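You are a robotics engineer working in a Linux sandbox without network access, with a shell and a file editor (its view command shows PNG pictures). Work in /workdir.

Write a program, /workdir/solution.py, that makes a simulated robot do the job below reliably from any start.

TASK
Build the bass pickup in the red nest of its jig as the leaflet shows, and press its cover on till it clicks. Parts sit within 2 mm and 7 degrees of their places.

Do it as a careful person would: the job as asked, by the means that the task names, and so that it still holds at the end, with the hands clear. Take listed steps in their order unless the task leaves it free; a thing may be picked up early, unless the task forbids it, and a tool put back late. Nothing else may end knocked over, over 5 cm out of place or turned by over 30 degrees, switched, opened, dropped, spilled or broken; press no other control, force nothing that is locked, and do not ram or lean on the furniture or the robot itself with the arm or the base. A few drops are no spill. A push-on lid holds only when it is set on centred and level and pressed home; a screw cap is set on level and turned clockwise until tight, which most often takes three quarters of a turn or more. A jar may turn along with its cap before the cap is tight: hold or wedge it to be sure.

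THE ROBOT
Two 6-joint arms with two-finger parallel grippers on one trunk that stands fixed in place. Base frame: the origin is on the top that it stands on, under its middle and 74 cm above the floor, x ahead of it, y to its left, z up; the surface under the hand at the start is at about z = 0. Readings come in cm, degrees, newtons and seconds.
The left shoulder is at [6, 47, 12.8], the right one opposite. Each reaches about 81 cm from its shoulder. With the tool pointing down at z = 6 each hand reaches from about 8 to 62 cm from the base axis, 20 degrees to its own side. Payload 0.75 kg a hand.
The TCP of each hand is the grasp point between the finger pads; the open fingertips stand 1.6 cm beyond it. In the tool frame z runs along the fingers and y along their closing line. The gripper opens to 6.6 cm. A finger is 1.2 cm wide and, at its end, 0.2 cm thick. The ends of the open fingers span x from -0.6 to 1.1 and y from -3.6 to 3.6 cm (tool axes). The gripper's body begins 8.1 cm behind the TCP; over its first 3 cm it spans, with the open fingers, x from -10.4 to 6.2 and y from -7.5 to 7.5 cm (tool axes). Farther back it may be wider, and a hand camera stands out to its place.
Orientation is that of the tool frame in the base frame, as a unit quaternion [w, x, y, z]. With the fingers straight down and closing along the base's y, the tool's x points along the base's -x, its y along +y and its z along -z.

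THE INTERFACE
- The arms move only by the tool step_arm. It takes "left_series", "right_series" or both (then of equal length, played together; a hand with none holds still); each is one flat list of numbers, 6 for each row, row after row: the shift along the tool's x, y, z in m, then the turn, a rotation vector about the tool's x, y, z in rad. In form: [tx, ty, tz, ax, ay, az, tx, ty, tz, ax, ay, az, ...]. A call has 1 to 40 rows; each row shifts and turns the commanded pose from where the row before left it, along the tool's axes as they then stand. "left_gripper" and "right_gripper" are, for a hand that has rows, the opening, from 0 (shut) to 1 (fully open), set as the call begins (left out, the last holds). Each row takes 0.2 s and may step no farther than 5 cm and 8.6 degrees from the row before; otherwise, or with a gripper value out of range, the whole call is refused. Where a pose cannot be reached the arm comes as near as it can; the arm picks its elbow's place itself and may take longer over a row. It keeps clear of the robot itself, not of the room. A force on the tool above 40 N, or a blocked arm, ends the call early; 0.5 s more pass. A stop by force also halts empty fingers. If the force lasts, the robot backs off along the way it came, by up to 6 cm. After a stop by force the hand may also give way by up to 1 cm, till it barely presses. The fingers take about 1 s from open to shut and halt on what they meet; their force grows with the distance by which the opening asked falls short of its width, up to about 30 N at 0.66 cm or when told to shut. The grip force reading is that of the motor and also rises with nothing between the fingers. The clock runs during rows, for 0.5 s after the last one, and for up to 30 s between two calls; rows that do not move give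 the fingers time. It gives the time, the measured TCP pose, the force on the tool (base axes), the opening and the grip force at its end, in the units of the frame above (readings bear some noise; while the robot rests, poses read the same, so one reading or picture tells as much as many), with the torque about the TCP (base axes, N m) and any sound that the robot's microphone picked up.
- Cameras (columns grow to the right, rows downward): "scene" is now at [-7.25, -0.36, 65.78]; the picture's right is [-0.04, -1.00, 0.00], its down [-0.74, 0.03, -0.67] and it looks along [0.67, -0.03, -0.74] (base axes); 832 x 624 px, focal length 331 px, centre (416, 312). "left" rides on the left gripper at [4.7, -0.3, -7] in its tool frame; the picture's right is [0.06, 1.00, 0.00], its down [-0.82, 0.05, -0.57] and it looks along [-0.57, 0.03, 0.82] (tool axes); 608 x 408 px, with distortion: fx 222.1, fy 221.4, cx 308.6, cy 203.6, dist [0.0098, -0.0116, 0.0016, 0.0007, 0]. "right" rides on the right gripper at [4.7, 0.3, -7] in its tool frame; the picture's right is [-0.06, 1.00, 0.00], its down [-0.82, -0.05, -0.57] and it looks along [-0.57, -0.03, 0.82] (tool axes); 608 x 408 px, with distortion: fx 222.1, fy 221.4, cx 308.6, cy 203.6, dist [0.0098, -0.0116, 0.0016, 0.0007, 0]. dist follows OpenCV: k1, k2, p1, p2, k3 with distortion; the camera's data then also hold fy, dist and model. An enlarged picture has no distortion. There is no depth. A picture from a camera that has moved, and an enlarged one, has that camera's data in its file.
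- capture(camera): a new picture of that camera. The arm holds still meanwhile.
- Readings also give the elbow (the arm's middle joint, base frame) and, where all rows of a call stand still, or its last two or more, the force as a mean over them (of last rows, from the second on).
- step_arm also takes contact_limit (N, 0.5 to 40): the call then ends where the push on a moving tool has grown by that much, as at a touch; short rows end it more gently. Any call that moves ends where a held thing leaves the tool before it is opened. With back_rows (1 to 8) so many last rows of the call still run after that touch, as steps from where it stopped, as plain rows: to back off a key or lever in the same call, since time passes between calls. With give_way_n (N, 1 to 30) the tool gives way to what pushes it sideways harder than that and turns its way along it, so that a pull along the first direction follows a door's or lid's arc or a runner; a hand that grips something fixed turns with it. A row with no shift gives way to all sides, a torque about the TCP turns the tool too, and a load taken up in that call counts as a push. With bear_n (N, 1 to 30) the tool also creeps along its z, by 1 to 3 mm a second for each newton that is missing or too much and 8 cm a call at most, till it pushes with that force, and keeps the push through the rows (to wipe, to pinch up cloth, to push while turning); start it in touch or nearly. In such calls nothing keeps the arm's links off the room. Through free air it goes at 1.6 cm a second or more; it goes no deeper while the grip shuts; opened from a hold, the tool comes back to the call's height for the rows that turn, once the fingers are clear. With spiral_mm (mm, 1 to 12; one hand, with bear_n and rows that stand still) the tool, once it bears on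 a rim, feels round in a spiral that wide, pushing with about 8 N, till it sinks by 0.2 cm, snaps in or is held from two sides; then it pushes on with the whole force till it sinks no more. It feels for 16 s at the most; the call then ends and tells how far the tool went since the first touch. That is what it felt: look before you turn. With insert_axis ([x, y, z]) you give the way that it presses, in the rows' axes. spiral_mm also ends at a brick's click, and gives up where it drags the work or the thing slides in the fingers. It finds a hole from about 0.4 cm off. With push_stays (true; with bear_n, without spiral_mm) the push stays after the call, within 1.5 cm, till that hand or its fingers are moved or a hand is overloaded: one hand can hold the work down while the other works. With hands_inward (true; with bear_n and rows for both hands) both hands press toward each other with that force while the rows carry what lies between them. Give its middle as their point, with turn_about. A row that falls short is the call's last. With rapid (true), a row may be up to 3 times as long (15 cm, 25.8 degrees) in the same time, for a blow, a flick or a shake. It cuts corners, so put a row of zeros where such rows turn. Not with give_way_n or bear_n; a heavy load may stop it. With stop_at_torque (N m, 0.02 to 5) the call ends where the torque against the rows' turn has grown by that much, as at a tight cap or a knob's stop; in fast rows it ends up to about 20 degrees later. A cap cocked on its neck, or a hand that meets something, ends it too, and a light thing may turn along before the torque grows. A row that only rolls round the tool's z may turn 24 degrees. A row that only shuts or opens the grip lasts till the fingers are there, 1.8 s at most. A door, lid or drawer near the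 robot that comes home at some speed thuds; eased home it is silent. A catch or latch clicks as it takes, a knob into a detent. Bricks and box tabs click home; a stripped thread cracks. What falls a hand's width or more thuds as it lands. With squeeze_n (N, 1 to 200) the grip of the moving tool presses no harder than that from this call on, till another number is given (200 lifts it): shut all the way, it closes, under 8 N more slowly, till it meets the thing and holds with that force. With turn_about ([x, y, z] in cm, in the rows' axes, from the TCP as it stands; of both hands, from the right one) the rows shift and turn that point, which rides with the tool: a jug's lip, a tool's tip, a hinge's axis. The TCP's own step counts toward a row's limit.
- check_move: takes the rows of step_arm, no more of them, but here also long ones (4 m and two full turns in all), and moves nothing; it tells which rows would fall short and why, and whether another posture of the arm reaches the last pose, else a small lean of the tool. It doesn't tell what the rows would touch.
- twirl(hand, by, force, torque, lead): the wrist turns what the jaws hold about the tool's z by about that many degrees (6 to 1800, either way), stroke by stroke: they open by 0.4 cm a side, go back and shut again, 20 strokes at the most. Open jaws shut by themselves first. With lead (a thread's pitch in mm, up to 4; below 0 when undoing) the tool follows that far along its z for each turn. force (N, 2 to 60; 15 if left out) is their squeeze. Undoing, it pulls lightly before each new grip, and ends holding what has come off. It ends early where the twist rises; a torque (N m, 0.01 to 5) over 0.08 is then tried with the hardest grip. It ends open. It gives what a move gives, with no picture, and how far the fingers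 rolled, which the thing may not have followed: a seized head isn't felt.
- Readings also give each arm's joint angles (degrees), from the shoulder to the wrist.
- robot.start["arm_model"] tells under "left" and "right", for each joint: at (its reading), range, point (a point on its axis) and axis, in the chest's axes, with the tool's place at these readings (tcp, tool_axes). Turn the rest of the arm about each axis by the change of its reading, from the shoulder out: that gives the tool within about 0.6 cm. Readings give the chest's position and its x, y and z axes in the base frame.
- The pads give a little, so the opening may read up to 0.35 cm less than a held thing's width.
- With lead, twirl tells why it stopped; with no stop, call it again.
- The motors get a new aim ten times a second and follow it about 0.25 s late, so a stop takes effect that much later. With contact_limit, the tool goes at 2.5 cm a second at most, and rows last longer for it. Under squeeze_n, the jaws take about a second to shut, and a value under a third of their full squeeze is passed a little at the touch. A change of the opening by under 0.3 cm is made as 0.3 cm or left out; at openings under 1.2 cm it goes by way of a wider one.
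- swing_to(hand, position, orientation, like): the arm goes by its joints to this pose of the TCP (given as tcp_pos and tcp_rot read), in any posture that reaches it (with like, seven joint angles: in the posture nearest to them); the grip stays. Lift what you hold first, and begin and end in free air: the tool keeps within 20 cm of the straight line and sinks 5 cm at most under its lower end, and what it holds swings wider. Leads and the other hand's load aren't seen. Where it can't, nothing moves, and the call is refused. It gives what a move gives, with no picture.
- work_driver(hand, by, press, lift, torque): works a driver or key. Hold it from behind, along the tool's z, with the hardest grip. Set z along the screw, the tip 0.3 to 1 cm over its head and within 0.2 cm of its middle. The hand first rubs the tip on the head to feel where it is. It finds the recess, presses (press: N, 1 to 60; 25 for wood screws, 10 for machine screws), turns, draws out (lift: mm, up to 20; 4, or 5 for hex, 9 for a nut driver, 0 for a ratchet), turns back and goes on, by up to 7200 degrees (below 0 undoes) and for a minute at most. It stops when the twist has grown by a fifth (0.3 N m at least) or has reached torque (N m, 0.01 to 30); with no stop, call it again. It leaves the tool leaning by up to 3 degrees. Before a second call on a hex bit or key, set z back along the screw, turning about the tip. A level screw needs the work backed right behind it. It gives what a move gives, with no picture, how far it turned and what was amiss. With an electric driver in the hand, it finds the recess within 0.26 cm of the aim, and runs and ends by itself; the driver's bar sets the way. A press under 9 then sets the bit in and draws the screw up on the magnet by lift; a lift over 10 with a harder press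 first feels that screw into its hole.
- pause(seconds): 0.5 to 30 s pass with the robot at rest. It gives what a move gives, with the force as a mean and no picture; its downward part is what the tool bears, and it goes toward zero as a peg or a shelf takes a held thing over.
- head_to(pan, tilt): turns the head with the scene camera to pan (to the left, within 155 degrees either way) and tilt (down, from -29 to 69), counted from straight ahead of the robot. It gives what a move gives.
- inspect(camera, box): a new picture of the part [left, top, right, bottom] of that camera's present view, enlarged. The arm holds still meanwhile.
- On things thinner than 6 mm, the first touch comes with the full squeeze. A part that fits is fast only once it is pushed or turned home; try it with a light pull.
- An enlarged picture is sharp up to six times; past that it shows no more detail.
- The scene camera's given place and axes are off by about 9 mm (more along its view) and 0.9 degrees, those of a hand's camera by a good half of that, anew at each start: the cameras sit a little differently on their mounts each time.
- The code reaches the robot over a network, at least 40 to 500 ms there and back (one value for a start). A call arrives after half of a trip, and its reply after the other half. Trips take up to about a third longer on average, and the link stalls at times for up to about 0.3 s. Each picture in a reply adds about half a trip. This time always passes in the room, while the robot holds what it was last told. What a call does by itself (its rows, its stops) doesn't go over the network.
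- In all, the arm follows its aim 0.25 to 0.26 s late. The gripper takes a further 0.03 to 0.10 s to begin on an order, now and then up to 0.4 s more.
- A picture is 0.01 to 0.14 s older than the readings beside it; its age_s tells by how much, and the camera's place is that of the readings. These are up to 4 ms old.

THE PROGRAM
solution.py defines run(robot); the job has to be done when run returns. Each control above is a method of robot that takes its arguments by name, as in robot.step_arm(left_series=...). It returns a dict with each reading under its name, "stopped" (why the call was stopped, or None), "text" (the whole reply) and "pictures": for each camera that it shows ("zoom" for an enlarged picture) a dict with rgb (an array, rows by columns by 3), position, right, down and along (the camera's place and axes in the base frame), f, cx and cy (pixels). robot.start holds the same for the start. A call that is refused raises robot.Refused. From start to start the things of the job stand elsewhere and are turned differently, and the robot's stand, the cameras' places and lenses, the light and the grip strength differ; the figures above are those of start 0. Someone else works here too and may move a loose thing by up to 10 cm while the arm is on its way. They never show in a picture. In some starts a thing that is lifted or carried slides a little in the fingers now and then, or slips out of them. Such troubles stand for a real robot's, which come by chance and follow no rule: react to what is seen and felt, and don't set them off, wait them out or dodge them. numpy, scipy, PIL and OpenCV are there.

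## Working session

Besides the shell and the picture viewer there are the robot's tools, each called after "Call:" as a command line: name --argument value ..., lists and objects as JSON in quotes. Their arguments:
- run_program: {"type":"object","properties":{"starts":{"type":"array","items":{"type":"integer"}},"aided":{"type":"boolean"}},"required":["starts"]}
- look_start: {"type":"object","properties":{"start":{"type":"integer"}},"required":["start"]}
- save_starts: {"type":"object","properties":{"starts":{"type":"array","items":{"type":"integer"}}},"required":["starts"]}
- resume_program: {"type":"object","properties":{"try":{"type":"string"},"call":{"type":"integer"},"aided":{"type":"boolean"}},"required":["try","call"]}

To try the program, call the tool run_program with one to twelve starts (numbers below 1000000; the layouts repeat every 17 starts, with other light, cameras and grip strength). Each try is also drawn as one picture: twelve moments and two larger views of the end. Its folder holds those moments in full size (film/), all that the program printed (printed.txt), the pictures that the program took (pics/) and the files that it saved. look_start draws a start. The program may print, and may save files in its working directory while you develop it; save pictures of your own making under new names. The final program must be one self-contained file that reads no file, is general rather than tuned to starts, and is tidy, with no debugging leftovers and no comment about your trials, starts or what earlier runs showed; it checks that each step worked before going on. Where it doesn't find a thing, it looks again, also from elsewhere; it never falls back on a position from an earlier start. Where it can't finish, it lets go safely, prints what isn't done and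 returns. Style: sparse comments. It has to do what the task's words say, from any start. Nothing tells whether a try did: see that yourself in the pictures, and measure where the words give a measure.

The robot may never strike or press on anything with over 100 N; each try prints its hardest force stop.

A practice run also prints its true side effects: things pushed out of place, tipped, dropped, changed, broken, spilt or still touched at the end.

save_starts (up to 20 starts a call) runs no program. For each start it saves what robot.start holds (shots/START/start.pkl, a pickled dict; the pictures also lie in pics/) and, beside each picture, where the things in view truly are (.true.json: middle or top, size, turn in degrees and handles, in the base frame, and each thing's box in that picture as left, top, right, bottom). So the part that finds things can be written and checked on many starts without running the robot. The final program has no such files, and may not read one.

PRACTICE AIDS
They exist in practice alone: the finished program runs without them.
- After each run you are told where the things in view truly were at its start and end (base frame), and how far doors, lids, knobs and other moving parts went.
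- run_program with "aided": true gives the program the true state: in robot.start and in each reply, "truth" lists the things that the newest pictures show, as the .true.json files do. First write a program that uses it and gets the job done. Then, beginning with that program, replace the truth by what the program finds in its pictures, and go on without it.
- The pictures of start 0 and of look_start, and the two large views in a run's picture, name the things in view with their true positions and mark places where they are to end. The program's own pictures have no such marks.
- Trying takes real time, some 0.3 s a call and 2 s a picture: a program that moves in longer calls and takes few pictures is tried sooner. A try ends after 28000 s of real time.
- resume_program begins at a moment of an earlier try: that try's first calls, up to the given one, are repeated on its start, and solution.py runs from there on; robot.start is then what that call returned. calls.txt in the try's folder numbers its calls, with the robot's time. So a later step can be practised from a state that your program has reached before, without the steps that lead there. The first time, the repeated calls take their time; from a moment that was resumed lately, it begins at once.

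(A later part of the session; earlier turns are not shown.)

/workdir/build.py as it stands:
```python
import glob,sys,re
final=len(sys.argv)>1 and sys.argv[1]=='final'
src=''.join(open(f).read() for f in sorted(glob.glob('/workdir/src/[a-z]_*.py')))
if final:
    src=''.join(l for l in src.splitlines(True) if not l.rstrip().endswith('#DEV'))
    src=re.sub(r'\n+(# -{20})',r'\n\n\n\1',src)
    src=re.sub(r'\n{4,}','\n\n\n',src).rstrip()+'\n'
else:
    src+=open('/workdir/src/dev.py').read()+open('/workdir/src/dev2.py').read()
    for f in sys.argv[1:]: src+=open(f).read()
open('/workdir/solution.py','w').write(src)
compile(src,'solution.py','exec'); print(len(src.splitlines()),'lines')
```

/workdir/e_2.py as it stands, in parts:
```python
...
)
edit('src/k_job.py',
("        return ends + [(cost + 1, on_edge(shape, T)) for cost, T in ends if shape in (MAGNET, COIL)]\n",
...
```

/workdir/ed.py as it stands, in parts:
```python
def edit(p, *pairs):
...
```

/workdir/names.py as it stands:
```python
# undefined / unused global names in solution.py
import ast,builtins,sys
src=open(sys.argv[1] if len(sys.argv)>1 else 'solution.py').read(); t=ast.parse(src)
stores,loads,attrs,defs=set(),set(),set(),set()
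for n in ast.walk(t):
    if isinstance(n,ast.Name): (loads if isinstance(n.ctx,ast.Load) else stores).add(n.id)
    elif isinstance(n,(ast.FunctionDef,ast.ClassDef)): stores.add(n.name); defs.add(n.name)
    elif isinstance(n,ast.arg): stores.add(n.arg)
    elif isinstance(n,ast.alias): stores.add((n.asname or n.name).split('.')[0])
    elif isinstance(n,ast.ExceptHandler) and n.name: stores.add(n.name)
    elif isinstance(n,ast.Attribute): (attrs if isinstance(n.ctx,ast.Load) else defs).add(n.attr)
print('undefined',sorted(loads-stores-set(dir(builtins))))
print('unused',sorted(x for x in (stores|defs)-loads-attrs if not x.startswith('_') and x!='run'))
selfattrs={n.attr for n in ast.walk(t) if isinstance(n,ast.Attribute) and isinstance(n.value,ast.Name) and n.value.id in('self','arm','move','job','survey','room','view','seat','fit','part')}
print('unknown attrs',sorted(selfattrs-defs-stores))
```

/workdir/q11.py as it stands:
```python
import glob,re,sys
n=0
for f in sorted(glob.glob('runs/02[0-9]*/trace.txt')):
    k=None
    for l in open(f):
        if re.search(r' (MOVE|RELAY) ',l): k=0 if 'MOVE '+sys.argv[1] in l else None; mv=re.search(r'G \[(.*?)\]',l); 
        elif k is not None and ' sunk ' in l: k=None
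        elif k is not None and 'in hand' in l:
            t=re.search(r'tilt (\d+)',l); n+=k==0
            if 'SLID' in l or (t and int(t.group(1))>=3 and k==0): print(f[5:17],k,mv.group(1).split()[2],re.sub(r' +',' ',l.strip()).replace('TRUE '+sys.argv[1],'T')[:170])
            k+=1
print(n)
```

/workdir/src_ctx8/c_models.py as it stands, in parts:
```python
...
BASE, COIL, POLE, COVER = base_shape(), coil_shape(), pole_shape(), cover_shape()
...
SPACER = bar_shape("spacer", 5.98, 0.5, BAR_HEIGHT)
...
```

```bash
cd /workdir; cat st.py; cat ih.py; sed -n 1,238p src/d_vision.py
```

```text
import sys,re,glob
for d in sys.argv[1:]:
  for f in sorted(glob.glob(f'runs/{d}*/trace.txt')):
    out=[]; txt=re.sub(r'\n +(?=[-\d.]+[ \]])(?!\d+ +[A-Za-z])',' ',open(f).read())
    for l in txt.splitlines():
        m=re.match(r' *(\d+) (MOVE|RELAY) (\w+).*? (left|right) .*G \[(.*?)\]',l)
        if m:
            g=[float(x) for x in m.group(5).split()]; out.append([('>' if m.group(2)=='RELAY' else '')+m.group(3)[:3]+m.group(4)[0].upper()+(f'{g[2]:+.0f}' if abs(g[2])>1 else ''),0,''])
        elif ' sunk ' in l and out: out[-1][1]+=1
        elif 'SLID' in l and out: out[-1][2]+='s'
        elif 'CHECK' in l and 'False' in l: out[-1][2]+=f'?{l.split()[0]}'
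        elif ' pushed ' in l: out[-1][2]+='p'
        elif 'TROUBLE' in l and out: out[-1][2]+=f"![{l.split()[0]} {l.split('TROUBLE')[1].strip()[-28:]}]"
    print(f.split('/')[1],' '.join(a+(f'x{n}' if n>1 else '')+c for a,n,c in out))
import sys,pickle,types
import geo
from geo import *
geo.trace=lambda *a,level=1:None
geo.note=lambda *a,**k:None
geo.true_near=lambda p:''
SH={x.name:x for x in list(globals().values()) if isinstance(x,Shape)}
C=pickle.load(open('ih.pkl','rb'))
def cases(name,first=True):
    return [c for c in C if c['fits'][0]['shape']==name and (not first or c['sunk']==0) and any(f['shape']=='base plate' and f['score']>0.5 for f in c['fits'][1:])]
def setup(c):
    f=c['fits'][0]; s=SH[f['shape']]; H=c['look']['hand']
    v=View(pic('runs/'+c['run'],c['pic']),c['look']['camera']); v.free=~v.blot([carry(H,P) for P in finger_hulls(c['look']['width'])],4)
    taken=inv(H)@f['prior']; A=np.linalg.inv(lever(f['prior'][:3,3]-carry(H,0.4*UP))@both(H)); play=np.sqrt(np.diag(A@f['doubt']@A.T))
    return s,H,v,taken,play
def error(c,T):
    """estimate minus truth of the part's middle, in jig axes, mm; estimated tilt; true tilt"""
    s=SH[c['fits'][0]['shape']]; b=[f for f in c['fits'][1:] if f['shape']=='base plate'][0]
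    T=b['camera']@inv(c['look']['camera'])@T; B=b['T']
    tb=[t for t in c['truth'] if 'base plate' in t['name']]
    if not tb: return None
    rel=middle_of(s,T)-middle_of(BASE,B); tb=np.array(tb[0]['centre']); tb[2]=2.33
    ts=[t for t in c['truth'] if s.name.split()[-1] in t['name']]
    if not ts: return None
    t=min(ts,key=lambda t:norm(t['centre']-tb-rel))
    e=rel-(t['centre']-tb)
    if norm(e)>1: return None
    H=c['look']['hand']; x=unit(H[:3,0]*[1,1,0])
    return np.r_[e@x*10,e@np.cross(UP,x)*10,e[2]*10,np.degrees(lean_of(T)),min(t['tilt'],180-t['tilt'])]
def current(s,H,view,taken,play):
    about_pads = lever((H @ taken)[:3, 3] - carry(H, 0.4 * UP)) @ both(H)
    doubts = [about_pads @ np.diag(p ** 2) @ about_pads.T for p in (play, np.hypot(play, SLIDE))]
    doubts[1] = doubts[1] + spread(0, 0.35, 0, 0)
    firm, slid = (locate(view, [(s, HERE)], H @ taken, doubt) for doubt in doubts)
    rise = (carry(slid.T @ inv(taken), 0.4 * UP) - carry(firm.T @ inv(taken), 0.4 * UP))[2]
    has_slid = slid.score > firm.score + 0.12 and slid.count > 0.8 * firm.count and rise < 0.15
    fit, hold = (slid if has_slid else firm), np.linalg.inv(doubts[int(has_slid)])
    depth = np.r_[middle_of(s, fit.T) - view.camera[:3, 3], 0, 0, 0] * 0.025 / s.size[1]
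    pitch = np.r_[0, 0, 0, H[:3, 1]] * 1.5 * DEG
    info, pull = fit.softened(np.outer(depth, depth) + np.outer(pitch, pitch))
    return nudge(fit.T, np.linalg.solve(info + hold, pull + hold @ gap(H @ taken, fit.T))),has_slid,fit
def prior(s,H,view,taken,play): return H@taken,False,None
def report(name,method,first=True,verbose=0,only0=True):
    E=[];n=0
    for c in cases(name,first):
        if only0 and c['k']: continue
        a=setup(c); a[2].width=c['look']['width']; T,sl,fit=method(*a); e=error(c,T)
        if e is None: continue
        E.append(e); n+=sl
        if verbose and (abs(e[0])>verbose or abs(e[3]-e[4])>2.5): print('   ',c['run'],c['n'],e.round(1),sl,fit and (round(fit.score,2),fit.count))
    E=np.array(E); d=E[:,3]-E[:,4]
    print(f'{name:10s} {method.__name__:9s} n={len(E)} slid={n} mean',E[:,:3].mean(0).round(2),'sd',E[:,:3].std(0).round(2),'x>1:',(abs(E[:,0])>1).sum(),'x>1.5:',(abs(E[:,0])>1.5).sum(),'tilt>2.5:',(abs(d)>2.5).sum(),flush=True)
if __name__=='__main__':
    for name in ('magnet','spacer','coil','pole piece'):
        report(name,prior); report(name,current,verbose=1.2)
# ---------------------------------------------------------------- fitting models to pictures

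class View:
    """A picture without distortion, with the pose of its camera."""

    def __init__(self, picture, camera):
        self.rgb = picture["rgb"]
        self.f = picture["f"]
        self.centre = np.array([picture["cx"], picture["cy"]]) - 0.5
        self.size = np.array(self.rgb.shape[1::-1])
        self.camera = camera
        self.light = cv2.GaussianBlur(self.rgb.astype(np.float32) + 40, (0, 0), 0.8)
        self.free = np.ones(self.rgb.shape[:2], bool)
        self.grains = {}

    def project(self, P):
        Q = carry(inv(self.camera), P)
        return self.centre + self.f * Q[..., :2] / np.maximum(Q[..., 2:], 0.5)

    def ray(self, uv):
        xy = (np.asarray(uv) - self.centre) / self.f
        return np.concatenate([xy, np.ones_like(xy[..., :1])], -1) @ self.camera[:3, :3].T

    def on_level(self, uv, z):
        d = self.ray(uv)
        return self.camera[:3, 3] + d * (z - self.camera[2, 3]) / d[..., 2:]

    def shows(self, uv, margin=3):
        inside = ((uv > margin) & (uv < self.size - 1 - margin)).all(-1)
        u = np.clip(uv, 0, self.size - 1).astype(int)
        return inside & self.free[u[..., 1], u[..., 0]]

    def blot(self, hulls, grow=0):
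        """The pixels that convex bodies cover, each given by its corner points."""
        mask = np.zeros(self.free.shape, np.uint8)
        for P in hulls:
            corners = cv2.convexHull(np.round(self.project(P)).astype(np.int32))
            cv2.fillConvexPoly(mask, corners, 1)
            if grow:
                cv2.polylines(mask, [corners], True, 1, 2 * grow)
        return mask > 0

    def sample(self, image, uv):
        uv = uv.astype(np.float32)
        return cv2.remap(image, uv[..., 0], uv[..., 1], cv2.INTER_LINEAR, borderMode=cv2.BORDER_REPLICATE)

    def grain(self, shrink):
        """Edge directions as doubled angles, at a coarser scale."""
        if shrink not in self.grains:
            small = self.light
            if shrink > 1:
                small = cv2.resize(small, None, fx=1 / shrink, fy=1 / shrink, interpolation=cv2.INTER_AREA)
            free = cv2.resize(self.free.astype(np.float32), small.shape[1::-1], interpolation=cv2.INTER_AREA)
            self.grains[shrink] = edge_directions(small)
            self.grains[shrink][free <= 0.99] = 0
        return self.grains[shrink]


def edge_directions(light):
    doubled, energy = np.zeros((*light.shape[:2], 2), np.float32), np.full(light.shape[:2], 3 * 0.03 ** 2, np.float32)
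    for colour in range(3):
        gx, gy = (cv2.Sobel(np.log(light[..., colour]), -1, k, 1 - k, scale=1 / 8) for k in (1, 0))
        doubled[..., 0] += (gx + gy) * (gx - gy)
        doubled[..., 1] += 2 * gx * gy
        energy += gx * gx + gy * gy
    doubled /= energy[..., None]
    return cv2.GaussianBlur(doubled, (0, 0), 0.7, doubled)


def visible(view, shape, T, others=()):
    """Indices of the shape's edge samples that the view shows, with other (shape, pose) pairs in the way."""
    eye = carry(inv(T), view.camera[:3, 3])
    sight = eye - shape.P
    level = unit(sight * [1, 1, 0])
    keep = np.abs((shape.facing * level).sum(1)) < 0.088
    across = unit(np.cross(shape.along, sight))
    width = np.abs((shape.wall * across).sum(1)) * view.f / np.linalg.norm(sight, axis=1)
    # A wall that shows as a mere sliver gives one edge: its outer side.
    faces_eye = (np.cross(shape.along, UP) * sight).sum(1) > 0
    keep &= (width > 3) | np.where(faces_eye, shape.wall[:, 2] >= 0, shape.wall[:, 2] <= 0)
    keep &= np.abs((unit(sight) * shape.along).sum(1)) < 0.97
    i = np.flatnonzero(keep & view.shows(view.project(carry(T, shape.P))))
    i = i[~shape.hides(shape.P[i], eye)]
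    for other, U in others:
        i = i[~other.hides(carry(inv(U) @ T, shape.P[i]), carry(inv(U), view.camera[:3, 3]))]
    return i


def in_sight(view, pieces, T, others):
    """Points, directions and weights of the edge samples that show of a rigid group of (shape, pose) pieces."""
    placed = [(shape, T @ U) for shape, U in pieces]
    P, along, weight = [], [], []
    for k, (shape, U) in enumerate(pieces):
        i = visible(view, shape, T @ U, [*others, *placed[:k], *placed[k + 1:]])
        P.append(carry(U, shape.P[i]))
        along.append(shape.along[i] @ U[:3, :3].T)
        weight.append(shape.weight[i])
    return np.vstack(P), np.vstack(along), np.concatenate(weight)


def edge_pixels(view, T, P, along):
    uv = view.project(carry(T, P))
    t = unit(view.project(carry(T, P + 0.01 * along)) - uv)
    return uv, np.c_[-t[:, 1], t[:, 0]]


def pixel_motion(view, T, P, n):
    """How far the points' pixels move along n for a nudge of T."""
    P = carry(T, P)
    Q = carry(inv(view.camera), P)
    pull = np.c_[n, -(n * Q[:, :2]).sum(1) / Q[:, 2]] * (view.f / Q[:, 2:]) @ view.camera[:3, :3].T
    return np.c_[pull, np.cross(P - T[:3, 3], pull)]


def nearest_edges(view, uv, n, reach):
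    """Offset along n to the best edge near each pixel, and how distinct that edge is (0 to 1)."""
    step = 0.5 if reach < 5 else 1.0
    s = np.arange(-reach - 2 * step, reach + 2.1 * step, step)
    line = uv[:, None] + s[None, :, None] * n[:, None]
    aside = np.c_[n[:, 1], -n[:, 0]][:, None]
    profile = sum(view.sample(view.light, line + k * aside) for k in (-1.5, 0, 1.5)) / 3
    g = np.sqrt(((profile[:, 2:] - profile[:, :-2]) ** 2).mean(2)) / (2 * step)
    a, b, c = g[:, :-2], g[:, 1:-1], g[:, 2:]
    s = s[2:-2]
    contrast = b / profile[:, 2:-2].mean(2)
    distinct = contrast ** 2 / (contrast ** 2 + 0.018 ** 2) * ((b >= a) & (b > c))
    k = (distinct * contrast ** 0.3 * np.exp(-(s / reach) ** 2 * 1.5)).argmax(1)
    a, b, c, distinct = (m[np.arange(len(k)), k] for m in (a, b, c, distinct))
    offset = s[k] + step * np.clip(0.5 * (a - c) / np.minimum(a - 2 * b + c, -1e-9), -0.5, 0.5)
    return offset, distinct


class Fit:
    """A pose found in a picture. info and pull are what the picture alone tells of it (curvature and slope of its
    likelihood), score is the share of its edges that show, and surprise how far it lies from what was expected."""

    def __init__(self, T, count, score=0.0, info=np.zeros((6, 6)), pull=np.zeros(6), surprise=0.0):
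        self.T, self.count, self.score, self.info, self.pull, self.surprise = T, count, score, info, pull, surprise
        self.merit = score * min(1, count / 30) - 0.004 * surprise

    def softened(self, floor):
        """info and pull, if the fit as a whole may be off by an error of this covariance."""
        soften = np.linalg.inv(np.eye(6) + self.info @ floor)
        return soften @ self.info, soften @ self.pull


def refine(view, pieces, T, prior, doubt, others=(), reaches=(4, 3, 2, 2)):
    """Fits a rigid group of pieces to the picture's edges, from T on, held by a prior pose and its covariance."""
    hold = np.linalg.inv(doubt)
    for turn, reach in enumerate(reaches):
        if turn % 2 == 0:
            P, along, weight = in_sight(view, pieces, T, others)
        if len(P) < 12:
            return Fit(T, len(P))
        uv, n = edge_pixels(view, T, P, along)
        offset, distinct = nearest_edges(view, uv, n, reach)
        J = pixel_motion(view, T, P, n)
        # Neighbouring samples share their errors, so many tell little more than few.
        noise = (0.3 * reach) ** 2 * max(1.0, len(P) / 60)
        d, miss = np.zeros(6), gap(prior, T)
        for _ in range(4):
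            w = weight * distinct / (1 + ((offset - J @ d) / (0.3 * reach)) ** 2) / noise
            info = (J * w[:, None]).T @ J
            d = np.linalg.solve(info + hold, J.T @ (w * offset) + hold @ miss)
        T = nudge(T, d)
    left, miss = offset - J @ d, gap(prior, T)
    score = (weight * distinct * np.exp(-left ** 2)).sum() / weight.sum()
    return Fit(T, len(P), score, info, J.T @ (w * left), miss @ hold @ miss)


def variants(J, n, doubt, step, most=110):
    """Nudges that cover the ways in which a thing's outline may differ from the expected one, other than by a shift."""
    root = np.linalg.cholesky(doubt)
    bent = J @ root
    bent -= n @ np.linalg.lstsq(n, bent, rcond=None)[0]
    _, size, ways = np.linalg.svd(bent / np.sqrt(len(n)), full_matrices=False)
    while True:
        strides = step / np.maximum(size, 1e-6)
        grid = np.array(list(itertools.product(*(np.arange(-int(2.5 / s), int(2.5 / s) + 1) * s for s in strides))))
        grid = grid[np.linalg.norm(grid, axis=1) < 2.7]
        if len(grid) <= most:
            return grid @ ways @ root.T
        step *= 1.2


def locate(view, pieces, prior, doubt, others=(), tries=5):
    """Searches the range that the prior leaves open, then refines the best few matches."""
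    P, along, weight = in_sight(view, pieces, prior, others)
    if len(P) < 12:
        return Fit(prior, len(P))
    P, along, weight = (a[::len(P) // 200 + 1] for a in (P, along, weight))
    uv, n = edge_pixels(view, prior, P, along)
    shifts = np.vstack([pixel_motion(view, prior, P, np.tile(axis, (len(P), 1))).mean(0) for axis in np.eye(2)])
    wander = np.sqrt(np.linalg.eigvalsh(shifts @ doubt @ shifts.T)[-1])
    shrink = int(np.clip(round(min(np.ptp(uv, axis=0).max() / 45, wander / 4)), 1, 6))
    reach = int(np.clip(2.7 * wander / shrink, 3, 70))
    grain = cv2.copyMakeBorder(view.grain(shrink), *[reach + 1] * 4, cv2.BORDER_CONSTANT, value=0)
    across, down = cv2.split(grain)
    span = np.arange(-reach, reach + 1) ** 2
    far = (span[:, None] + span[None]) / reach ** 2
    hold, found = np.linalg.inv(doubt), []
    for d in variants(pixel_motion(view, prior, P, n), n, doubt, 1.3 * shrink):
        T = nudge(prior, d)
        moved, m = edge_pixels(view, T, P, along)
        moved += (uv - moved).mean(0)
        cells = np.clip(((moved + 0.5) / shrink).astype(int) + 1, 0, np.array(across.shape[::-1]) - len(far))
        total = np.zeros(far.shape, np.float32)
        for (u, v), (a, b), w in zip(cells.tolist(), m.tolist(), weight.tolist()):
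            window = np.s_[v:v + len(far), u:u + len(far)]
            total += across[window] * (w * (a * a - b * b)) + down[window] * (w * 2 * a * b)
        total = total / weight.sum() - 0.04 * far - 0.002 * d @ hold @ d
        for _ in range(2):
            v, u = np.unravel_index(total.argmax(), total.shape)
            found.append((total[v, u], T, moved + np.array([u - reach, v - reach]) * shrink))
            total[max(v - 2, 0):v + 3, max(u - 2, 0):u + 3] = -1
    fits = []
    for _, T, goal in sorted(found, key=lambda item: -item[0])[:tries]:
        for _ in range(3):
            uv, n = edge_pixels(view, T, P, along)
            J = pixel_motion(view, T, P, n) * 5 / shrink / np.sqrt(len(P))
            miss = ((goal - uv) * n).sum(1) * 5 / shrink / np.sqrt(len(P))
            T = nudge(T, np.linalg.solve(J.T @ J + hold, J.T @ miss + hold @ gap(prior, T)))
        wide = (2 + 2 * shrink, 2 + shrink, 3, 3, 2, 2)
        fits.append(refine(view, pieces, T, prior, doubt, others, wide))
    return max(fits, key=lambda fit: fit.merit)



def shine_through(view, shape, T, others):
    """The share of the edges that a thing at T would hide, and that show nevertheless."""
    shown, total = 0.0, 3.0
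    for k, (other, U) in enumerate(others):
        i = visible(view, other, U, others[:k] + others[k + 1:])
        i = i[shape.hides(carry(inv(T) @ U, other.P[i]), carry(inv(T), view.camera[:3, 3]))]
        if len(i):
            offset, distinct = nearest_edges(view, *edge_pixels(view, U, other.P[i], other.along[i]), 2)
            shown, total = shown + other.weight[i] @ (distinct * np.exp(-offset ** 2 / 2)), total + other.weight[i].sum()
    return shown / total
```

```bash
cd /workdir; python3 q11.py pole | cut -c1-190; python3 q11.py spacer | cut -c1-190
```

```text
020_start12/ 1 -8. 433 in hand 0.70 68 [ 2.14 0.34 -0.49 0.98 -6.35 -0.04] | 0.88 72 [ 2.35 -0.07 -6.47] SLID T piece [0.32, -0.23, 0.0] tilt 1
020_start12/ 0 -15.9 475 in hand 0.70 65 [ 1.72 -0.12 0.46 -0.12 -3.72 0.02] | 0.83 67 [ 2.02 1.06 -3.68] SLID T piece [0.25, -0.18, 0.05] tilt 3
021_start13/ 0 -8. 431 in hand 0.62 68 [ 2.37 0.06 -0.78 0.13 -7.28 -0.01] | 0.76 77 [ 2.73 -0.11 -7.44] SLID T piece [0.31, -0.17, 0.03] tilt 0
021_start15/ 0 0. 294 in hand 0.67 75 [-0.23 0.09 -1.61 0.51 -1.03 0.01] | 0.83 77 [-1.01 -3.14 -1.27] SLID T piece [0.31, 0.39, 0.21] tilt 1
026_start13/ 1 -8. 384 in hand 0.70 67 [ 0.73 -0.2 -1.78 -0.38 -3.73 0.04] | 0.84 73 [ 0.19 -2.77 -3.96] SLID T piece [0.31, -0.07, 0.14] tilt 1
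026_start214 0 -8. 455 in hand 0.68 73 [-0.37 -0.17 0.02 -0.28 0.05 0.03] | 0.70 73 [-0.77 -0.72 -0.04] T piece [0.19, -0.15, -0.03] tilt 179
027_start221 0 0. 327 in hand 0.70 66 [-0.38 -0.23 -0.94 -0.5 -0.67 0. ] | 0.84 68 [-1.23 -2.56 -0.92] SLID T piece [0.16, 0.32, 0.05] tilt 0
027_start222 0 -8. 303 in hand 0.66 67 [ 3.05 -0.01 -0.18 -0.23 -7.65 -0.01] | 0.79 77 [ 3.7 1.04 -7.62] SLID T piece [0.39, -0.24, -0.04] tilt 1
028_start302 1 -8. 397 in hand 0.73 59 [ 1.18 -0.07 -1.18 -0.47 -4.74 0.04] | 0.87 70 [ 0.81 -1.85 -4.98] SLID T piece [0.27, -0.12, 0.07] tilt 0
028_start310 0 -34.8 438 in hand 0.55 63 [ 2.42 -0.01 -1.51 0.06 -7.52 -0.03] | 0.67 51 [ 2.49 -1.38 -7.74] SLID T piece [-0.39, 0.26, -0.26] tilt 1
283
020_start3/t 0 0. 112 in hand 0.70 55 [ 0.89 -0.24 -4.37 -0.3 -0.64 0.11] | 0.87 58 [ 0.3 -5.23 -0.48] SLID TRUE maple spacer [-0.65, -0.16, 0.22] tilt 1
021_start14/ 1 0. 123 in hand 0.78 77 [ 1.19 0.57 -3.78 0.67 3. 0.12] | 0.94 81 [ 0.44 -5.94 4.29] SLID TRUE maple spacer [-0.35, 0.44, 0.37] tilt 1
021_start14/ 0 0. 186 in hand 0.82 49 [-0.01 -0.02 0.04 0.01 -0.2 0. ] | 0.87 49 [ 0.44 0.41 -2.4 ] TRUE maple spacer [-0.41, 0.69, 0.2] tilt 3
021_start15/ 0 -8. 137 in hand 0.67 66 [-1.07 0.21 -3.1 -0.21 6.94 -0.26] | 0.91 68 [-1.66 -4.44 7.31] SLID TRUE maple spacer [0.19, 0.3, 0.13] tilt 1
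026_start209 0 -8. 241 in hand 0.65 43 [ 0.02 0.51 -2.83 0.62 2.78 0.31] | 0.94 45 [-1.95 -4.81 5.76] SLID TRUE maple spacer [-0.51, -0.28, 0.31] tilt 1
027_start221 0 -34.8 149 in hand 0.70 57 [ 0.75 -0.37 -2.77 -0.72 -0.32 0.51] | 0.92 60 [-0.79 -5.17 1.61] SLID TRUE maple spacer [0.23, 0.49, 0.16] tilt 0
027_start233 1 0. 232 in hand 0.77 77 [-0.65 -0.24 -3.95 -0.19 6.69 -0.4 ] | 0.93 79 [-0.91 -4.64 7.29] SLID TRUE maple spacer [0.85, -0.06, 0.31] tilt 0
028_start302 1 -8. 120 in hand 0.61 44 [-0.09 0.6 -1.68 0.56 4.14 0.04] | 0.92 44 [-2.06 -3.12 7.04] SLID TRUE maple spacer [0.34, -0.11, 0.11] tilt 2
028_start302 0 -8. 151 in hand 0.78 60 [-0.37 0.37 -1.75 0.38 3.89 0.39] | 0.92 62 [-1.45 -3.19 5.41] SLID TRUE maple spacer [0.34, -0.09, 0.21] tilt 2
028_start312 0 -8. 136 in hand 0.66 78 [ 0.33 -0.09 -4.64 -0.12 2.23 -0.3 ] | 0.91 94 [-0.09 -6.4 2.9 ] SLID TRUE maple spacer [-0.1, -0.18, 0.27] tilt 2
84
```

```bash
cd /workdir; cp -r src src_ctx9; python3 - <<'E'
from ed import edit
edit('src/k_job.py',
("        has_slid = slid.score > firm.score + 0.12 and slid.count > 0.8 * firm.count and rise < 0.15\n",
 "        margin = 0.35 if move.shape in (POLE, SPACER) else 0.12\n        has_slid = slid.score > firm.score + margin and slid.count > 0.8 * firm.count and rise < 0.15\n"))
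E
python3 build.py; python3 names.py
```

```text
2221 lines
undefined []
unused []
unknown attrs []
```

Call:
run_program --starts '[302,310,301,305,307,308,309,311]' --aided true

```text
start 302: the program ran to its end; ended at 1006 s after 474 calls; force stops 0; side effects: none; picture: runs/029_start302/film.png
truly, at the start (base frame, cm): pickup base plate middle [6.9, 10.0, 1.0], turned -23.0 degrees; bar magnet middle [39.2, -11.9, 0.5], turned -101.0 degrees; maple spacer middle [16.3, -10.8, 0.5], turned -26.0 degrees; wound coil middle [35.0, 25.1, 0.6], turned 81.0 degrees; maple spacer middle [44.7, -5.4, 0.5], turned -178.0 degrees; wound coil middle [40.1, 5.4, 0.6], turned 91.0 degrees; pole piece middle [41.0, 17.8, 1.1], turned -164.0 degrees; pole piece middle [44.3, -13.5, 1.1], turned -87.0 degrees; pole piece middle [23.3, -1.5, 1.1], turned -110.0 degrees; pole piece middle [25.5, -6.1, 1.1], turned 166.0 degrees; pole piece middle [33.4, 14.4, 1.1], turned 128.0 degrees; pole piece middle [44.0, -0.6, 1.1], turned 169.0 degrees; pole piece middle [33.0, -15.3, 1.1], turned 18.0 degrees; pole piece middle [35.6, -9.7, 1.1], turned -125.0 degrees; pickup cover middle [6.5, -19.2, 1.2], turned 159.0 degrees; leaflet middle [59.4, -2.1, 13.3], turned -92.0 degrees
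truly, at the end (base frame, cm): bar magnet middle [34.0, 3.0, 2.1], turned 90.0 degrees; wound coil middle [35.1, 2.9, 3.1], turned 90.0 degrees; maple spacer middle [35.9, 2.9, 2.1], turned -90.0 degrees; wound coil middle [32.7, 2.9, 3.1], turned 90.0 degrees; pole piece middle [35.2, 0.1, 3.0], turned 15.0 degrees; pole piece middle [32.7, 0.1, 3.0], turned 48.0 degrees; pole piece middle [35.1, 3.9, 3.0], turned -176.0 degrees; pole piece middle [35.1, 5.7, 3.0], turned -86.0 degrees; pole piece middle [35.2, 2.0, 3.0], turned -166.0 degrees; pole piece middle [32.7, 3.9, 3.0], turned 76.0 degrees; pole piece middle [32.8, 5.8, 3.0], turned -69.0 degrees; pole piece middle [32.7, 2.0, 3.0], turned -169.0 degrees; pickup cover middle [33.9, 3.0, 2.8], turned 90.0 degrees; transverse bar middle [30.4, -45.7, 0.8], turned 0.0 degrees; flat brace middle [27.9, -41.0, 1.1], turned 0.0 degrees; lower cross brace middle [34.9, -50.0, 0.8], turned 0.0 degrees
The pickup is built, and its cover has clicked home.
calls 475 real 1071s cpu 45s

start 310: the program ran to its end; ended at 998 s after 411 calls; force stops 0; side effects: none; picture: runs/029_start310/film.png
truly, at the start (base frame, cm): pickup base plate middle [23.5, 19.0, 1.0], turned -1.0 degrees; bar magnet middle [14.2, 16.5, 0.5], turned -84.0 degrees; maple spacer middle [36.3, -16.6, 0.5], turned 82.0 degrees; wound coil middle [41.6, 14.4, 0.6], turned -66.0 degrees; maple spacer middle [37.9, 23.4, 0.5], turned 23.0 degrees; wound coil middle [36.7, 44.8, 0.6], turned -31.0 degrees; pole piece middle [47.9, -9.5, 1.1], turned 43.0 degrees; pole piece middle [28.6, 37.0, 1.1], turned 11.0 degrees; pole piece middle [21.3, 0.2, 1.1], turned -127.0 degrees; pole piece middle [18.2, -12.6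, 1.1], turned 77.0 degrees; pole piece middle [26.5, -19.9, 1.1], turned -119.0 degrees; pole piece middle [42.4, -20.1, 1.1], turned -140.0 degrees; pole piece middle [31.6, 7.3, 1.9], turned 170.0 degrees; pole piece middle [38.1, -3.1, 1.1], turned -130.0 degrees; pickup cover middle [18.7, 5.5, 1.2], turned -180.0 degrees; long finger brace middle [24.4, -26.5, 0.6], turned 0.0 degrees
truly, at the end (base frame, cm): pickup base plate middle [33.9, 13.0, 2.4], turned -90.0 degrees; bar magnet middle [33.9, 13.0, 2.1], turned 90.0 degrees; maple spacer middle [31.9, 12.9, 2.1], turned -90.0 degrees; wound coil middle [41.6, 14.4, 0.6], turned -67.0 degrees; maple spacer middle [39.2, 15.7, 0.8], turned -68.0 degrees; wound coil middle [36.7, 44.8, 0.6], turned -31.0 degrees; pole piece middle [28.6, 37.0, 1.1], turned 11.0 degrees; pole piece middle [21.3, 0.2, 1.1], turned -127.0 degrees; pole piece middle [18.2, -12.6, 1.1], turned 77.0 degrees; pole piece middle [26.5, -19.9, 1.1], turned -119.0 degrees; pole piece middle [42.4, -20.1, 1.1], turned -140.0 degrees; pole piece middle [43.2, 28.7, 1.1], turned 59.0 degrees; pole piece middle [38.1, -3.1, 1.1], turned -130.0 degrees; pickup cover middle [18.7, 5.5, 1.2], turned -180.0 degrees; lower cross brace middle [34.9, -40.0, 0.8], turned 0.0 degrees; transverse bar middle [30.4, -35.7, 0.8], turned 0.0 degrees
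TROUBLE the magnet is not where it was
TROUBLE the magnet has slid too far in the fingers
TROUBLE stopped in row 17 (left hand): the held thing left the tool; the commanded pose is now the measured one
TROUBLE the spacer is not where it was
TROUBLE there is no way to get the spacer to its place
TROUBLE there is no way to get the spacer to its place
TROUBLE the spacer is not where it was
TROUBLE the spacer is not where it was
TROUBLE the fingers do not get down beside the spacer
TROUBLE there is no way to get the spacer to its place
TROUBLE the spacer is not where it was
Not done: spacer, coil, coil, pole piece, pole piece, pole piece, pole piece, pole piece, pole piece, pole piece, pole piece, cover - at last, the spacer is not where it was
calls 412 real 1087s cpu 261s

start 301: the program ran to its end; ended at 1076 s after 489 calls; force stops 0; side effects: none; picture: runs/029_start301/film.png
truly, at the start (base frame, cm): pickup base plate middle [21.1, 3.6, 1.0], turned -65.0 degrees; bar magnet middle [11.8, 3.8, 0.5], turned 56.0 degrees; maple spacer middle [47.9, 5.1, 0.5], turned 109.0 degrees; wound coil middle [39.7, 26.7, 0.6], turned 4.0 degrees; maple spacer middle [16.7, -10.2, 0.5], turned -113.0 degrees; wound coil middle [45.2, 16.5, 0.6], turned -105.0 degrees; pole piece middle [29.4, 27.5, 1.1], turned 71.0 degrees; pole piece middle [35.5, -9.8, 1.1], turned 39.0 degrees; pole piece middle [26.9, -25.9, 1.1], turned 60.0 degrees; pole piece middle [46.3, -14.9, 1.1], turned -165.0 degrees; pole piece middle [51.8, -24.3, 1.1], turned 112.0 degrees; pole piece middle [48.8, -1.6, 1.1], turned -118.0 degrees; pole piece middle [41.8, 6.4, 1.1], turned -157.0 degrees; pole piece middle [16.7, -23.3, 1.1], turned -83.0 degrees; pickup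 cover middle [37.7, -17.7, 1.2], turned -70.0 degrees; leaflet middle [62.1, 5.8, 13.3], turned -89.0 degrees
truly, at the end (base frame, cm): pickup base plate middle [33.9, 3.0, 2.4], turned -90.0 degrees; maple spacer middle [35.9, 3.0, 2.2], turned 90.0 degrees; wound coil middle [32.7, 3.1, 3.2], turned -90.0 degrees; wound coil middle [35.1, 3.1, 3.2], turned 90.0 degrees; pole piece middle [35.1, 2.1, 3.1], turned -38.0 degrees; pole piece middle [35.1, 4.0, 3.1], turned 141.0 degrees; pole piece middle [32.7, 4.0, 3.0], turned 167.0 degrees; pole piece middle [35.2, 5.9, 3.1], turned 116.0 degrees; pole piece middle [32.8, 5.9, 3.0], turned -49.0 degrees; pole piece middle [35.1, 0.2, 3.1], turned -60.0 degrees; pole piece middle [32.7, 0.2, 3.0], turned 147.0 degrees; pickup cover middle [33.9, 3.0, 2.9], turned 91.0 degrees; transverse bar middle [30.4, -45.7, 0.8], turned 0.0 degrees; flat brace middle [27.9, -41.0, 1.1], turned 0.0 degrees; lower cross brace middle [34.9, -50.0, 0.8], turned 0.0 degrees; long finger brace middle [24.4, -36.5, 0.6], turned 0.0 degrees
The pickup is built, and its cover has clicked home.
calls 490 real 1187s cpu 52s

start 305: the program ran to its end; ended at 1215 s after 521 calls; force stops 0; side effects: none; picture: runs/029_start305/film.png
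truly, at the start (base frame, cm): pickup base plate middle [23.9, 20.3, 1.0], turned -159.0 degrees; bar magnet middle [28.0, 29.6, 0.5], turned 162.0 degrees; maple spacer middle [33.7, 24.7, 0.5], turned 81.0 degrees; wound coil middle [14.9, 7.3, 0.6], turned 59.0 degrees; maple spacer middle [34.2, -19.6, 0.5], turned -60.0 degrees; wound coil middle [47.2, 35.8, 0.6], turned -117.0 degrees; pole piece middle [43.5, 10.3, 1.1], turned -156.0 degrees; pole piece middle [34.6, -6.4, 1.1], turned 30.0 degrees; pole piece middle [41.6, 19.9, 1.1], turned -166.0 degrees; pole piece middle [26.0, 2.4, 1.1], turned 167.0 degrees; pole piece middle [48.5, 23.5, 1.1], turned 40.0 degrees; pole piece middle [42.9, -15.1, 1.1], turned -85.0 degrees; pole piece middle [34.9, 5.8, 1.9], turned -24.0 degrees; pole piece middle [21.3, 8.9, 1.1], turned 93.0 degrees; pickup cover middle [45.9, 1.2, 1.2], turned -98.0 degrees; long finger brace middle [24.4, -26.5, 0.6], turned 0.0 degrees
truly, at the end (base frame, cm): pickup base plate middle [33.9, 13.1, 2.3], turned 90.0 degrees; bar magnet middle [33.9, 13.1, 2.1], turned 90.0 degrees; maple spacer middle [31.9, 13.1, 2.1], turned 90.0 degrees; wound coil middle [35.1, 13.0, 3.1], turned 90.0 degrees; maple spacer middle [35.9, 13.0, 2.1], turned 90.0 degrees; wound coil middle [32.7, 13.0, 3.1], turned 90.0 degrees; pole piece middle [35.1, 14.0, 3.0], turned 114.0 degrees; pole piece middle [32.7, 14.0, 3.0], turned 143.0 degrees; pole piece middle [35.1, 10.2, 3.0], turned 148.0 degrees; pole piece middle [32.7, 12.1, 3.0], turned 144.0 degrees; pole piece middle [32.7, 10.2, 3.0], turned -139.0 degrees; pole piece middle [32.7, 15.8, 3.0], turned 166.0 degrees; pole piece middle [35.1, 15.9, 3.0], turned 42.0 degrees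; pole piece middle [35.1, 12.1, 3.0], turned 7.0 degrees; pickup cover middle [33.9, 13.1, 2.8], turned 90.0 degrees; lower cross brace middle [34.9, -40.0, 0.8], turned 0.0 degrees
The pickup is built, and its cover has clicked home.
calls 522 real 1242s cpu 57s

start 307: the program ran to its end; ended at 1110 s after 494 calls; force stops 0; side effects: none; picture: runs/029_start307/film.png
truly, at the start (base frame, cm): pickup base plate middle [39.4, 7.3, 1.8], turned 140.0 degrees; bar magnet middle [37.4, 12.6, 0.5], turned 142.0 degrees; maple spacer middle [36.6, -26.0, 0.5], turned -18.0 degrees; wound coil middle [8.4, 0.7, 0.6], turned -80.0 degrees; maple spacer middle [14.4, -9.5, 0.5], turned -34.0 degrees; wound coil middle [34.0, 25.8, 0.6], turned 65.0 degrees; pole piece middle [22.4, 4.2, 1.1], turned -27.0 degrees; pole piece middle [23.5, -10.5, 1.1], turned 57.0 degrees; pole piece middle [16.2, -15.6, 1.1], turned -89.0 degrees; pole piece middle [15.2, -0.4, 1.1], turned 10.0 degrees; pole piece middle [45.3, -3.4, 1.1], turned 73.0 degrees; pole piece middle [29.6, -34.5, 1.1], turned 98.0 degrees; pole piece middle [48.0, -21.6, 1.1], turned -85.0 degrees; pole piece middle [30.2, -13.0, 1.1], turned -99.0 degrees; pickup cover middle [45.7, -14.2, 1.2], turned -90.0 degrees; end block middle [41.9, -41.0, 3.3], turned -10.0 degrees
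truly, at the end (base frame, cm): pickup base plate middle [33.9, -2.0, 2.3], turned 90.0 degrees; bar magnet middle [33.9, -2.0, 2.1], turned -90.0 degrees; maple spacer middle [31.9, -1.9, 2.1], turned 90.0 degrees; wound coil middle [32.7, -2.0, 3.1], turned -90.0 degrees; wound coil middle [35.1, -2.0, 3.1], turned -90.0 degrees; pole piece middle [35.1, -3.0, 3.0], turned 109.0 degrees; pole piece middle [35.1, -1.1, 3.0], turned -168.0 degrees; pole piece middle [32.7, -4.9, 3.0], turned 1.0 degrees; pole piece middle [35.1, 0.8, 3.0], turned 55.0 degrees; pole piece middle [32.7, 0.8, 3.0], turned 94.0 degrees; pole piece middle [35.1, -4.9, 3.0], turned 76.0 degrees; pole piece middle [32.7, -2.9, 3.0], turned -152.0 degrees; pole piece middle [32.7, -1.1, 3.0], turned 83.0 degrees; pickup cover middle [33.9, -2.0, 2.8], turned -90.0 degrees; flat brace middle [27.9, -46.0, 1.1], turned 0.0 degrees; transverse bar middle [30.4, -50.7, 0.8], turned 0.0 degrees
The pickup is built, and its cover has clicked home.
calls 495 real 1144s cpu 51s

start 308: the program ran to its end; ended at 1117 s after 545 calls; force stops 0; side effects: none; picture: runs/029_start308/film.png
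truly, at the start (base frame, cm): pickup base plate middle [20.3, 20.9, 1.4], turned -108.0 degrees; bar magnet middle [23.2, 9.9, 0.5], turned 123.0 degrees; maple spacer middle [21.8, 0.1, 0.5], turned -72.0 degrees; wound coil middle [44.6, 4.1, 0.6], turned 128.0 degrees; maple spacer middle [22.6, -14.0, 0.5], turned 88.0 degrees; wound coil middle [33.3, 23.5, 0.6], turned 159.0 degrees; pole piece middle [37.3, -9.4, 1.1], turned 175.0 degrees; pole piece middle [36.3, 13.4, 1.1], turned -15.0 degrees; pole piece middle [29.5, -29.2, 1.1], turned 117.0 degrees; pole piece middle [31.1, -7.7, 1.1], turned 170.0 degrees; pole piece middle [14.4, -7.0, 1.1], turned -171.0 degrees; pole piece middle [37.6, 3.7, 1.9], turned 65.0 degrees; pole piece middle [19.5, -9.8, 1.1], turned -169.0 degrees; pole piece middle [17.1, -21.5, 1.1], turned -153.0 degrees; pickup cover middle [41.5, -16.8, 1.2], turned -58.0 degrees; leaflet middle [59.6, -5.2, 13.3], turned -91.0 degrees
truly, at the end (base frame, cm): pickup base plate middle [33.9, 3.0, 2.3], turned -90.0 degrees; bar magnet middle [33.9, 3.0, 2.1], turned 90.0 degrees; maple spacer middle [32.0, 3.0, 2.1], turned -90.0 degrees; wound coil middle [32.8, 3.0, 3.1], turned 90.0 degrees; maple spacer middle [35.9, 2.9, 2.1], turned -90.0 degrees; wound coil middle [35.1, 2.9, 3.1], turned 90.0 degrees; pole piece middle [32.8, 3.9, 3.0], turned -91.0 degrees; pole piece middle [35.1, 2.0, 3.0], turned 14.0 degrees; pole piece middle [32.8, 2.0, 3.0], turned 64.0 degrees; pole piece middle [32.8, 5.8, 3.0], turned 170.0 degrees; pole piece middle [35.1, 3.9, 3.0], turned -64.0 degrees; pole piece middle [35.1, 0.1, 3.0], turned -36.0 degrees; pole piece middle [35.1, 5.8, 3.0], turned -165.0 degrees; pole piece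 middle [32.7, 0.1, 3.0], turned 26.0 degrees; pickup cover middle [33.9, 3.0, 2.8], turned -90.0 degrees; transverse bar middle [30.4, -45.7, 0.8], turned 0.0 degrees
TROUBLE the fingers do not get down beside the coil
The pickup is built, and its cover has clicked home.
calls 546 real 1184s cpu 58s

start 309: the program ran to its end; ended at 948 s after 471 calls; force stops 0; side effects: none; picture: runs/029_start309/film.png
truly, at the start (base frame, cm): pickup base plate middle [9.7, 18.2, 1.0], turned -102.0 degrees; bar magnet middle [26.8, -0.5, 0.5], turned -95.0 degrees; maple spacer middle [21.6, 2.9, 0.5], turned -78.0 degrees; wound coil middle [14.9, 1.5, 0.6], turned 56.0 degrees; maple spacer middle [42.7, -0.9, 0.5], turned 52.0 degrees; wound coil middle [32.9, 23.8, 0.6], turned 55.0 degrees; pole piece middle [40.9, -8.9, 1.1], turned 117.0 degrees; pole piece middle [11.0, -5.5, 1.1], turned -82.0 degrees; pole piece middle [20.5, -7.1, 1.1], turned 138.0 degrees; pole piece middle [34.4, -16.3, 1.1], turned -126.0 degrees; pole piece middle [45.7, -8.9, 1.1], turned 147.0 degrees; pole piece middle [17.6, -24.2, 1.1], turned 8.0 degrees; pole piece middle [37.3, -15.6, 1.1], turned -34.0 degrees; pole piece middle [37.0, -25.1, 1.1], turned -157.0 degrees; pickup cover middle [46.6, -18.2, 1.2], turned -86.0 degrees; end block middle [41.9, -36.0, 3.3], turned -10.0 degrees
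truly, at the end (base frame, cm): pickup base plate middle [33.9, 3.0, 2.3], turned -89.0 degrees; bar magnet middle [33.9, 3.0, 2.1], turned -89.0 degrees; wound coil middle [32.7, 2.9, 3.1], turned 91.0 degrees; maple spacer middle [35.9, 3.0, 2.1], turned 91.0 degrees; wound coil middle [35.1, 3.0, 3.1], turned 91.0 degrees; pole piece middle [35.1, 3.9, 3.0], turned 90.0 degrees; pole piece middle [35.2, 2.0, 3.0], turned 35.0 degrees; pole piece middle [35.2, 0.1, 3.0], turned 135.0 degrees; pole piece middle [32.7, 2.0, 3.0], turned -167.0 degrees; pole piece middle [32.7, 0.1, 3.0], turned -72.0 degrees; pole piece middle [35.1, 5.8, 3.0], turned -63.0 degrees; pole piece middle [32.7, 5.8, 3.0], turned 81.0 degrees; pole piece middle [32.7, 3.9, 3.0], turned 168.0 degrees; pickup cover middle [33.9, 3.0, 2.8], turned -89.0 degrees; transverse bar middle [30.4, -45.7, 0.8], turned 0.0 degrees; flat brace middle [27.9, -41.0, 1.1], turned 0.0 degrees
The pickup is built, and its cover has clicked home.
calls 472 real 1010s cpu 45s

start 311: the program ran to its end; ended at 1132 s after 511 calls; force stops 0; side effects: none; picture: runs/029_start311/film.png
truly, at the start (base frame, cm): pickup base plate middle [19.0, 29.8, 1.0], turned -34.0 degrees; bar magnet middle [19.5, 13.7, 0.5], turned -146.0 degrees; maple spacer middle [28.0, -30.4, 0.5], turned -87.0 degrees; wound coil middle [35.3, 20.0, 0.6], turned 174.0 degrees; maple spacer middle [16.5, -13.6, 0.5], turned -5.0 degrees; wound coil middle [32.1, 27.7, 0.6], turned -45.0 degrees; pole piece middle [14.4, 1.3, 1.1], turned -140.0 degrees; pole piece middle [45.7, -6.0, 1.1], turned 175.0 degrees; pole piece middle [22.1, -6.5, 1.1], turned -116.0 degrees; pole piece middle [26.1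, 2.2, 1.1], turned -125.0 degrees; pole piece middle [43.0, 8.2, 1.1], turned 28.0 degrees; pole piece middle [18.0, -7.2, 1.1], turned 47.0 degrees; pole piece middle [41.7, 14.2, 1.1], turned 40.0 degrees; pole piece middle [28.0, 6.5, 0.5], turned 90.0 degrees; pickup cover middle [14.8, -28.5, 1.2], turned 51.0 degrees; leaflet middle [61.5, 1.1, 13.3], turned -87.0 degrees
truly, at the end (base frame, cm): pickup base plate middle [33.9, 3.1, 2.3], turned -90.0 degrees; wound coil middle [32.7, 3.1, 3.1], turned 90.0 degrees; wound coil middle [35.1, 3.1, 3.1], turned -90.0 degrees; pole piece middle [35.1, 6.0, 3.0], turned 152.0 degrees; pole piece middle [32.7, 4.1, 3.0], turned -89.0 degrees; pole piece middle [32.7, 0.3, 3.0], turned -121.0 degrees; pole piece middle [35.1, 4.1, 3.0], turned -168.0 degrees; pole piece middle [35.1, 2.1, 3.0], turned 115.0 degrees; pole piece middle [32.7, 2.2, 3.0], turned 164.0 degrees; pole piece middle [35.1, 0.2, 3.0], turned -1.0 degrees; pole piece middle [32.7, 6.0, 3.0], turned 32.0 degrees; pickup cover middle [33.9, 3.1, 2.8], turned -90.0 degrees; transverse bar middle [30.4, -45.7, 0.8], turned 0.0 degrees; flat brace middle [27.9, -41.0, 1.1], turned 0.0 degrees; lower cross brace middle [34.9, -50.0, 0.8], turned 0.0 degrees; long finger brace middle [24.4, -36.5, 0.6], turned 0.0 degrees
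The pickup is built, and its cover has clicked home.
calls 512 real 1185s cpu 48s
```

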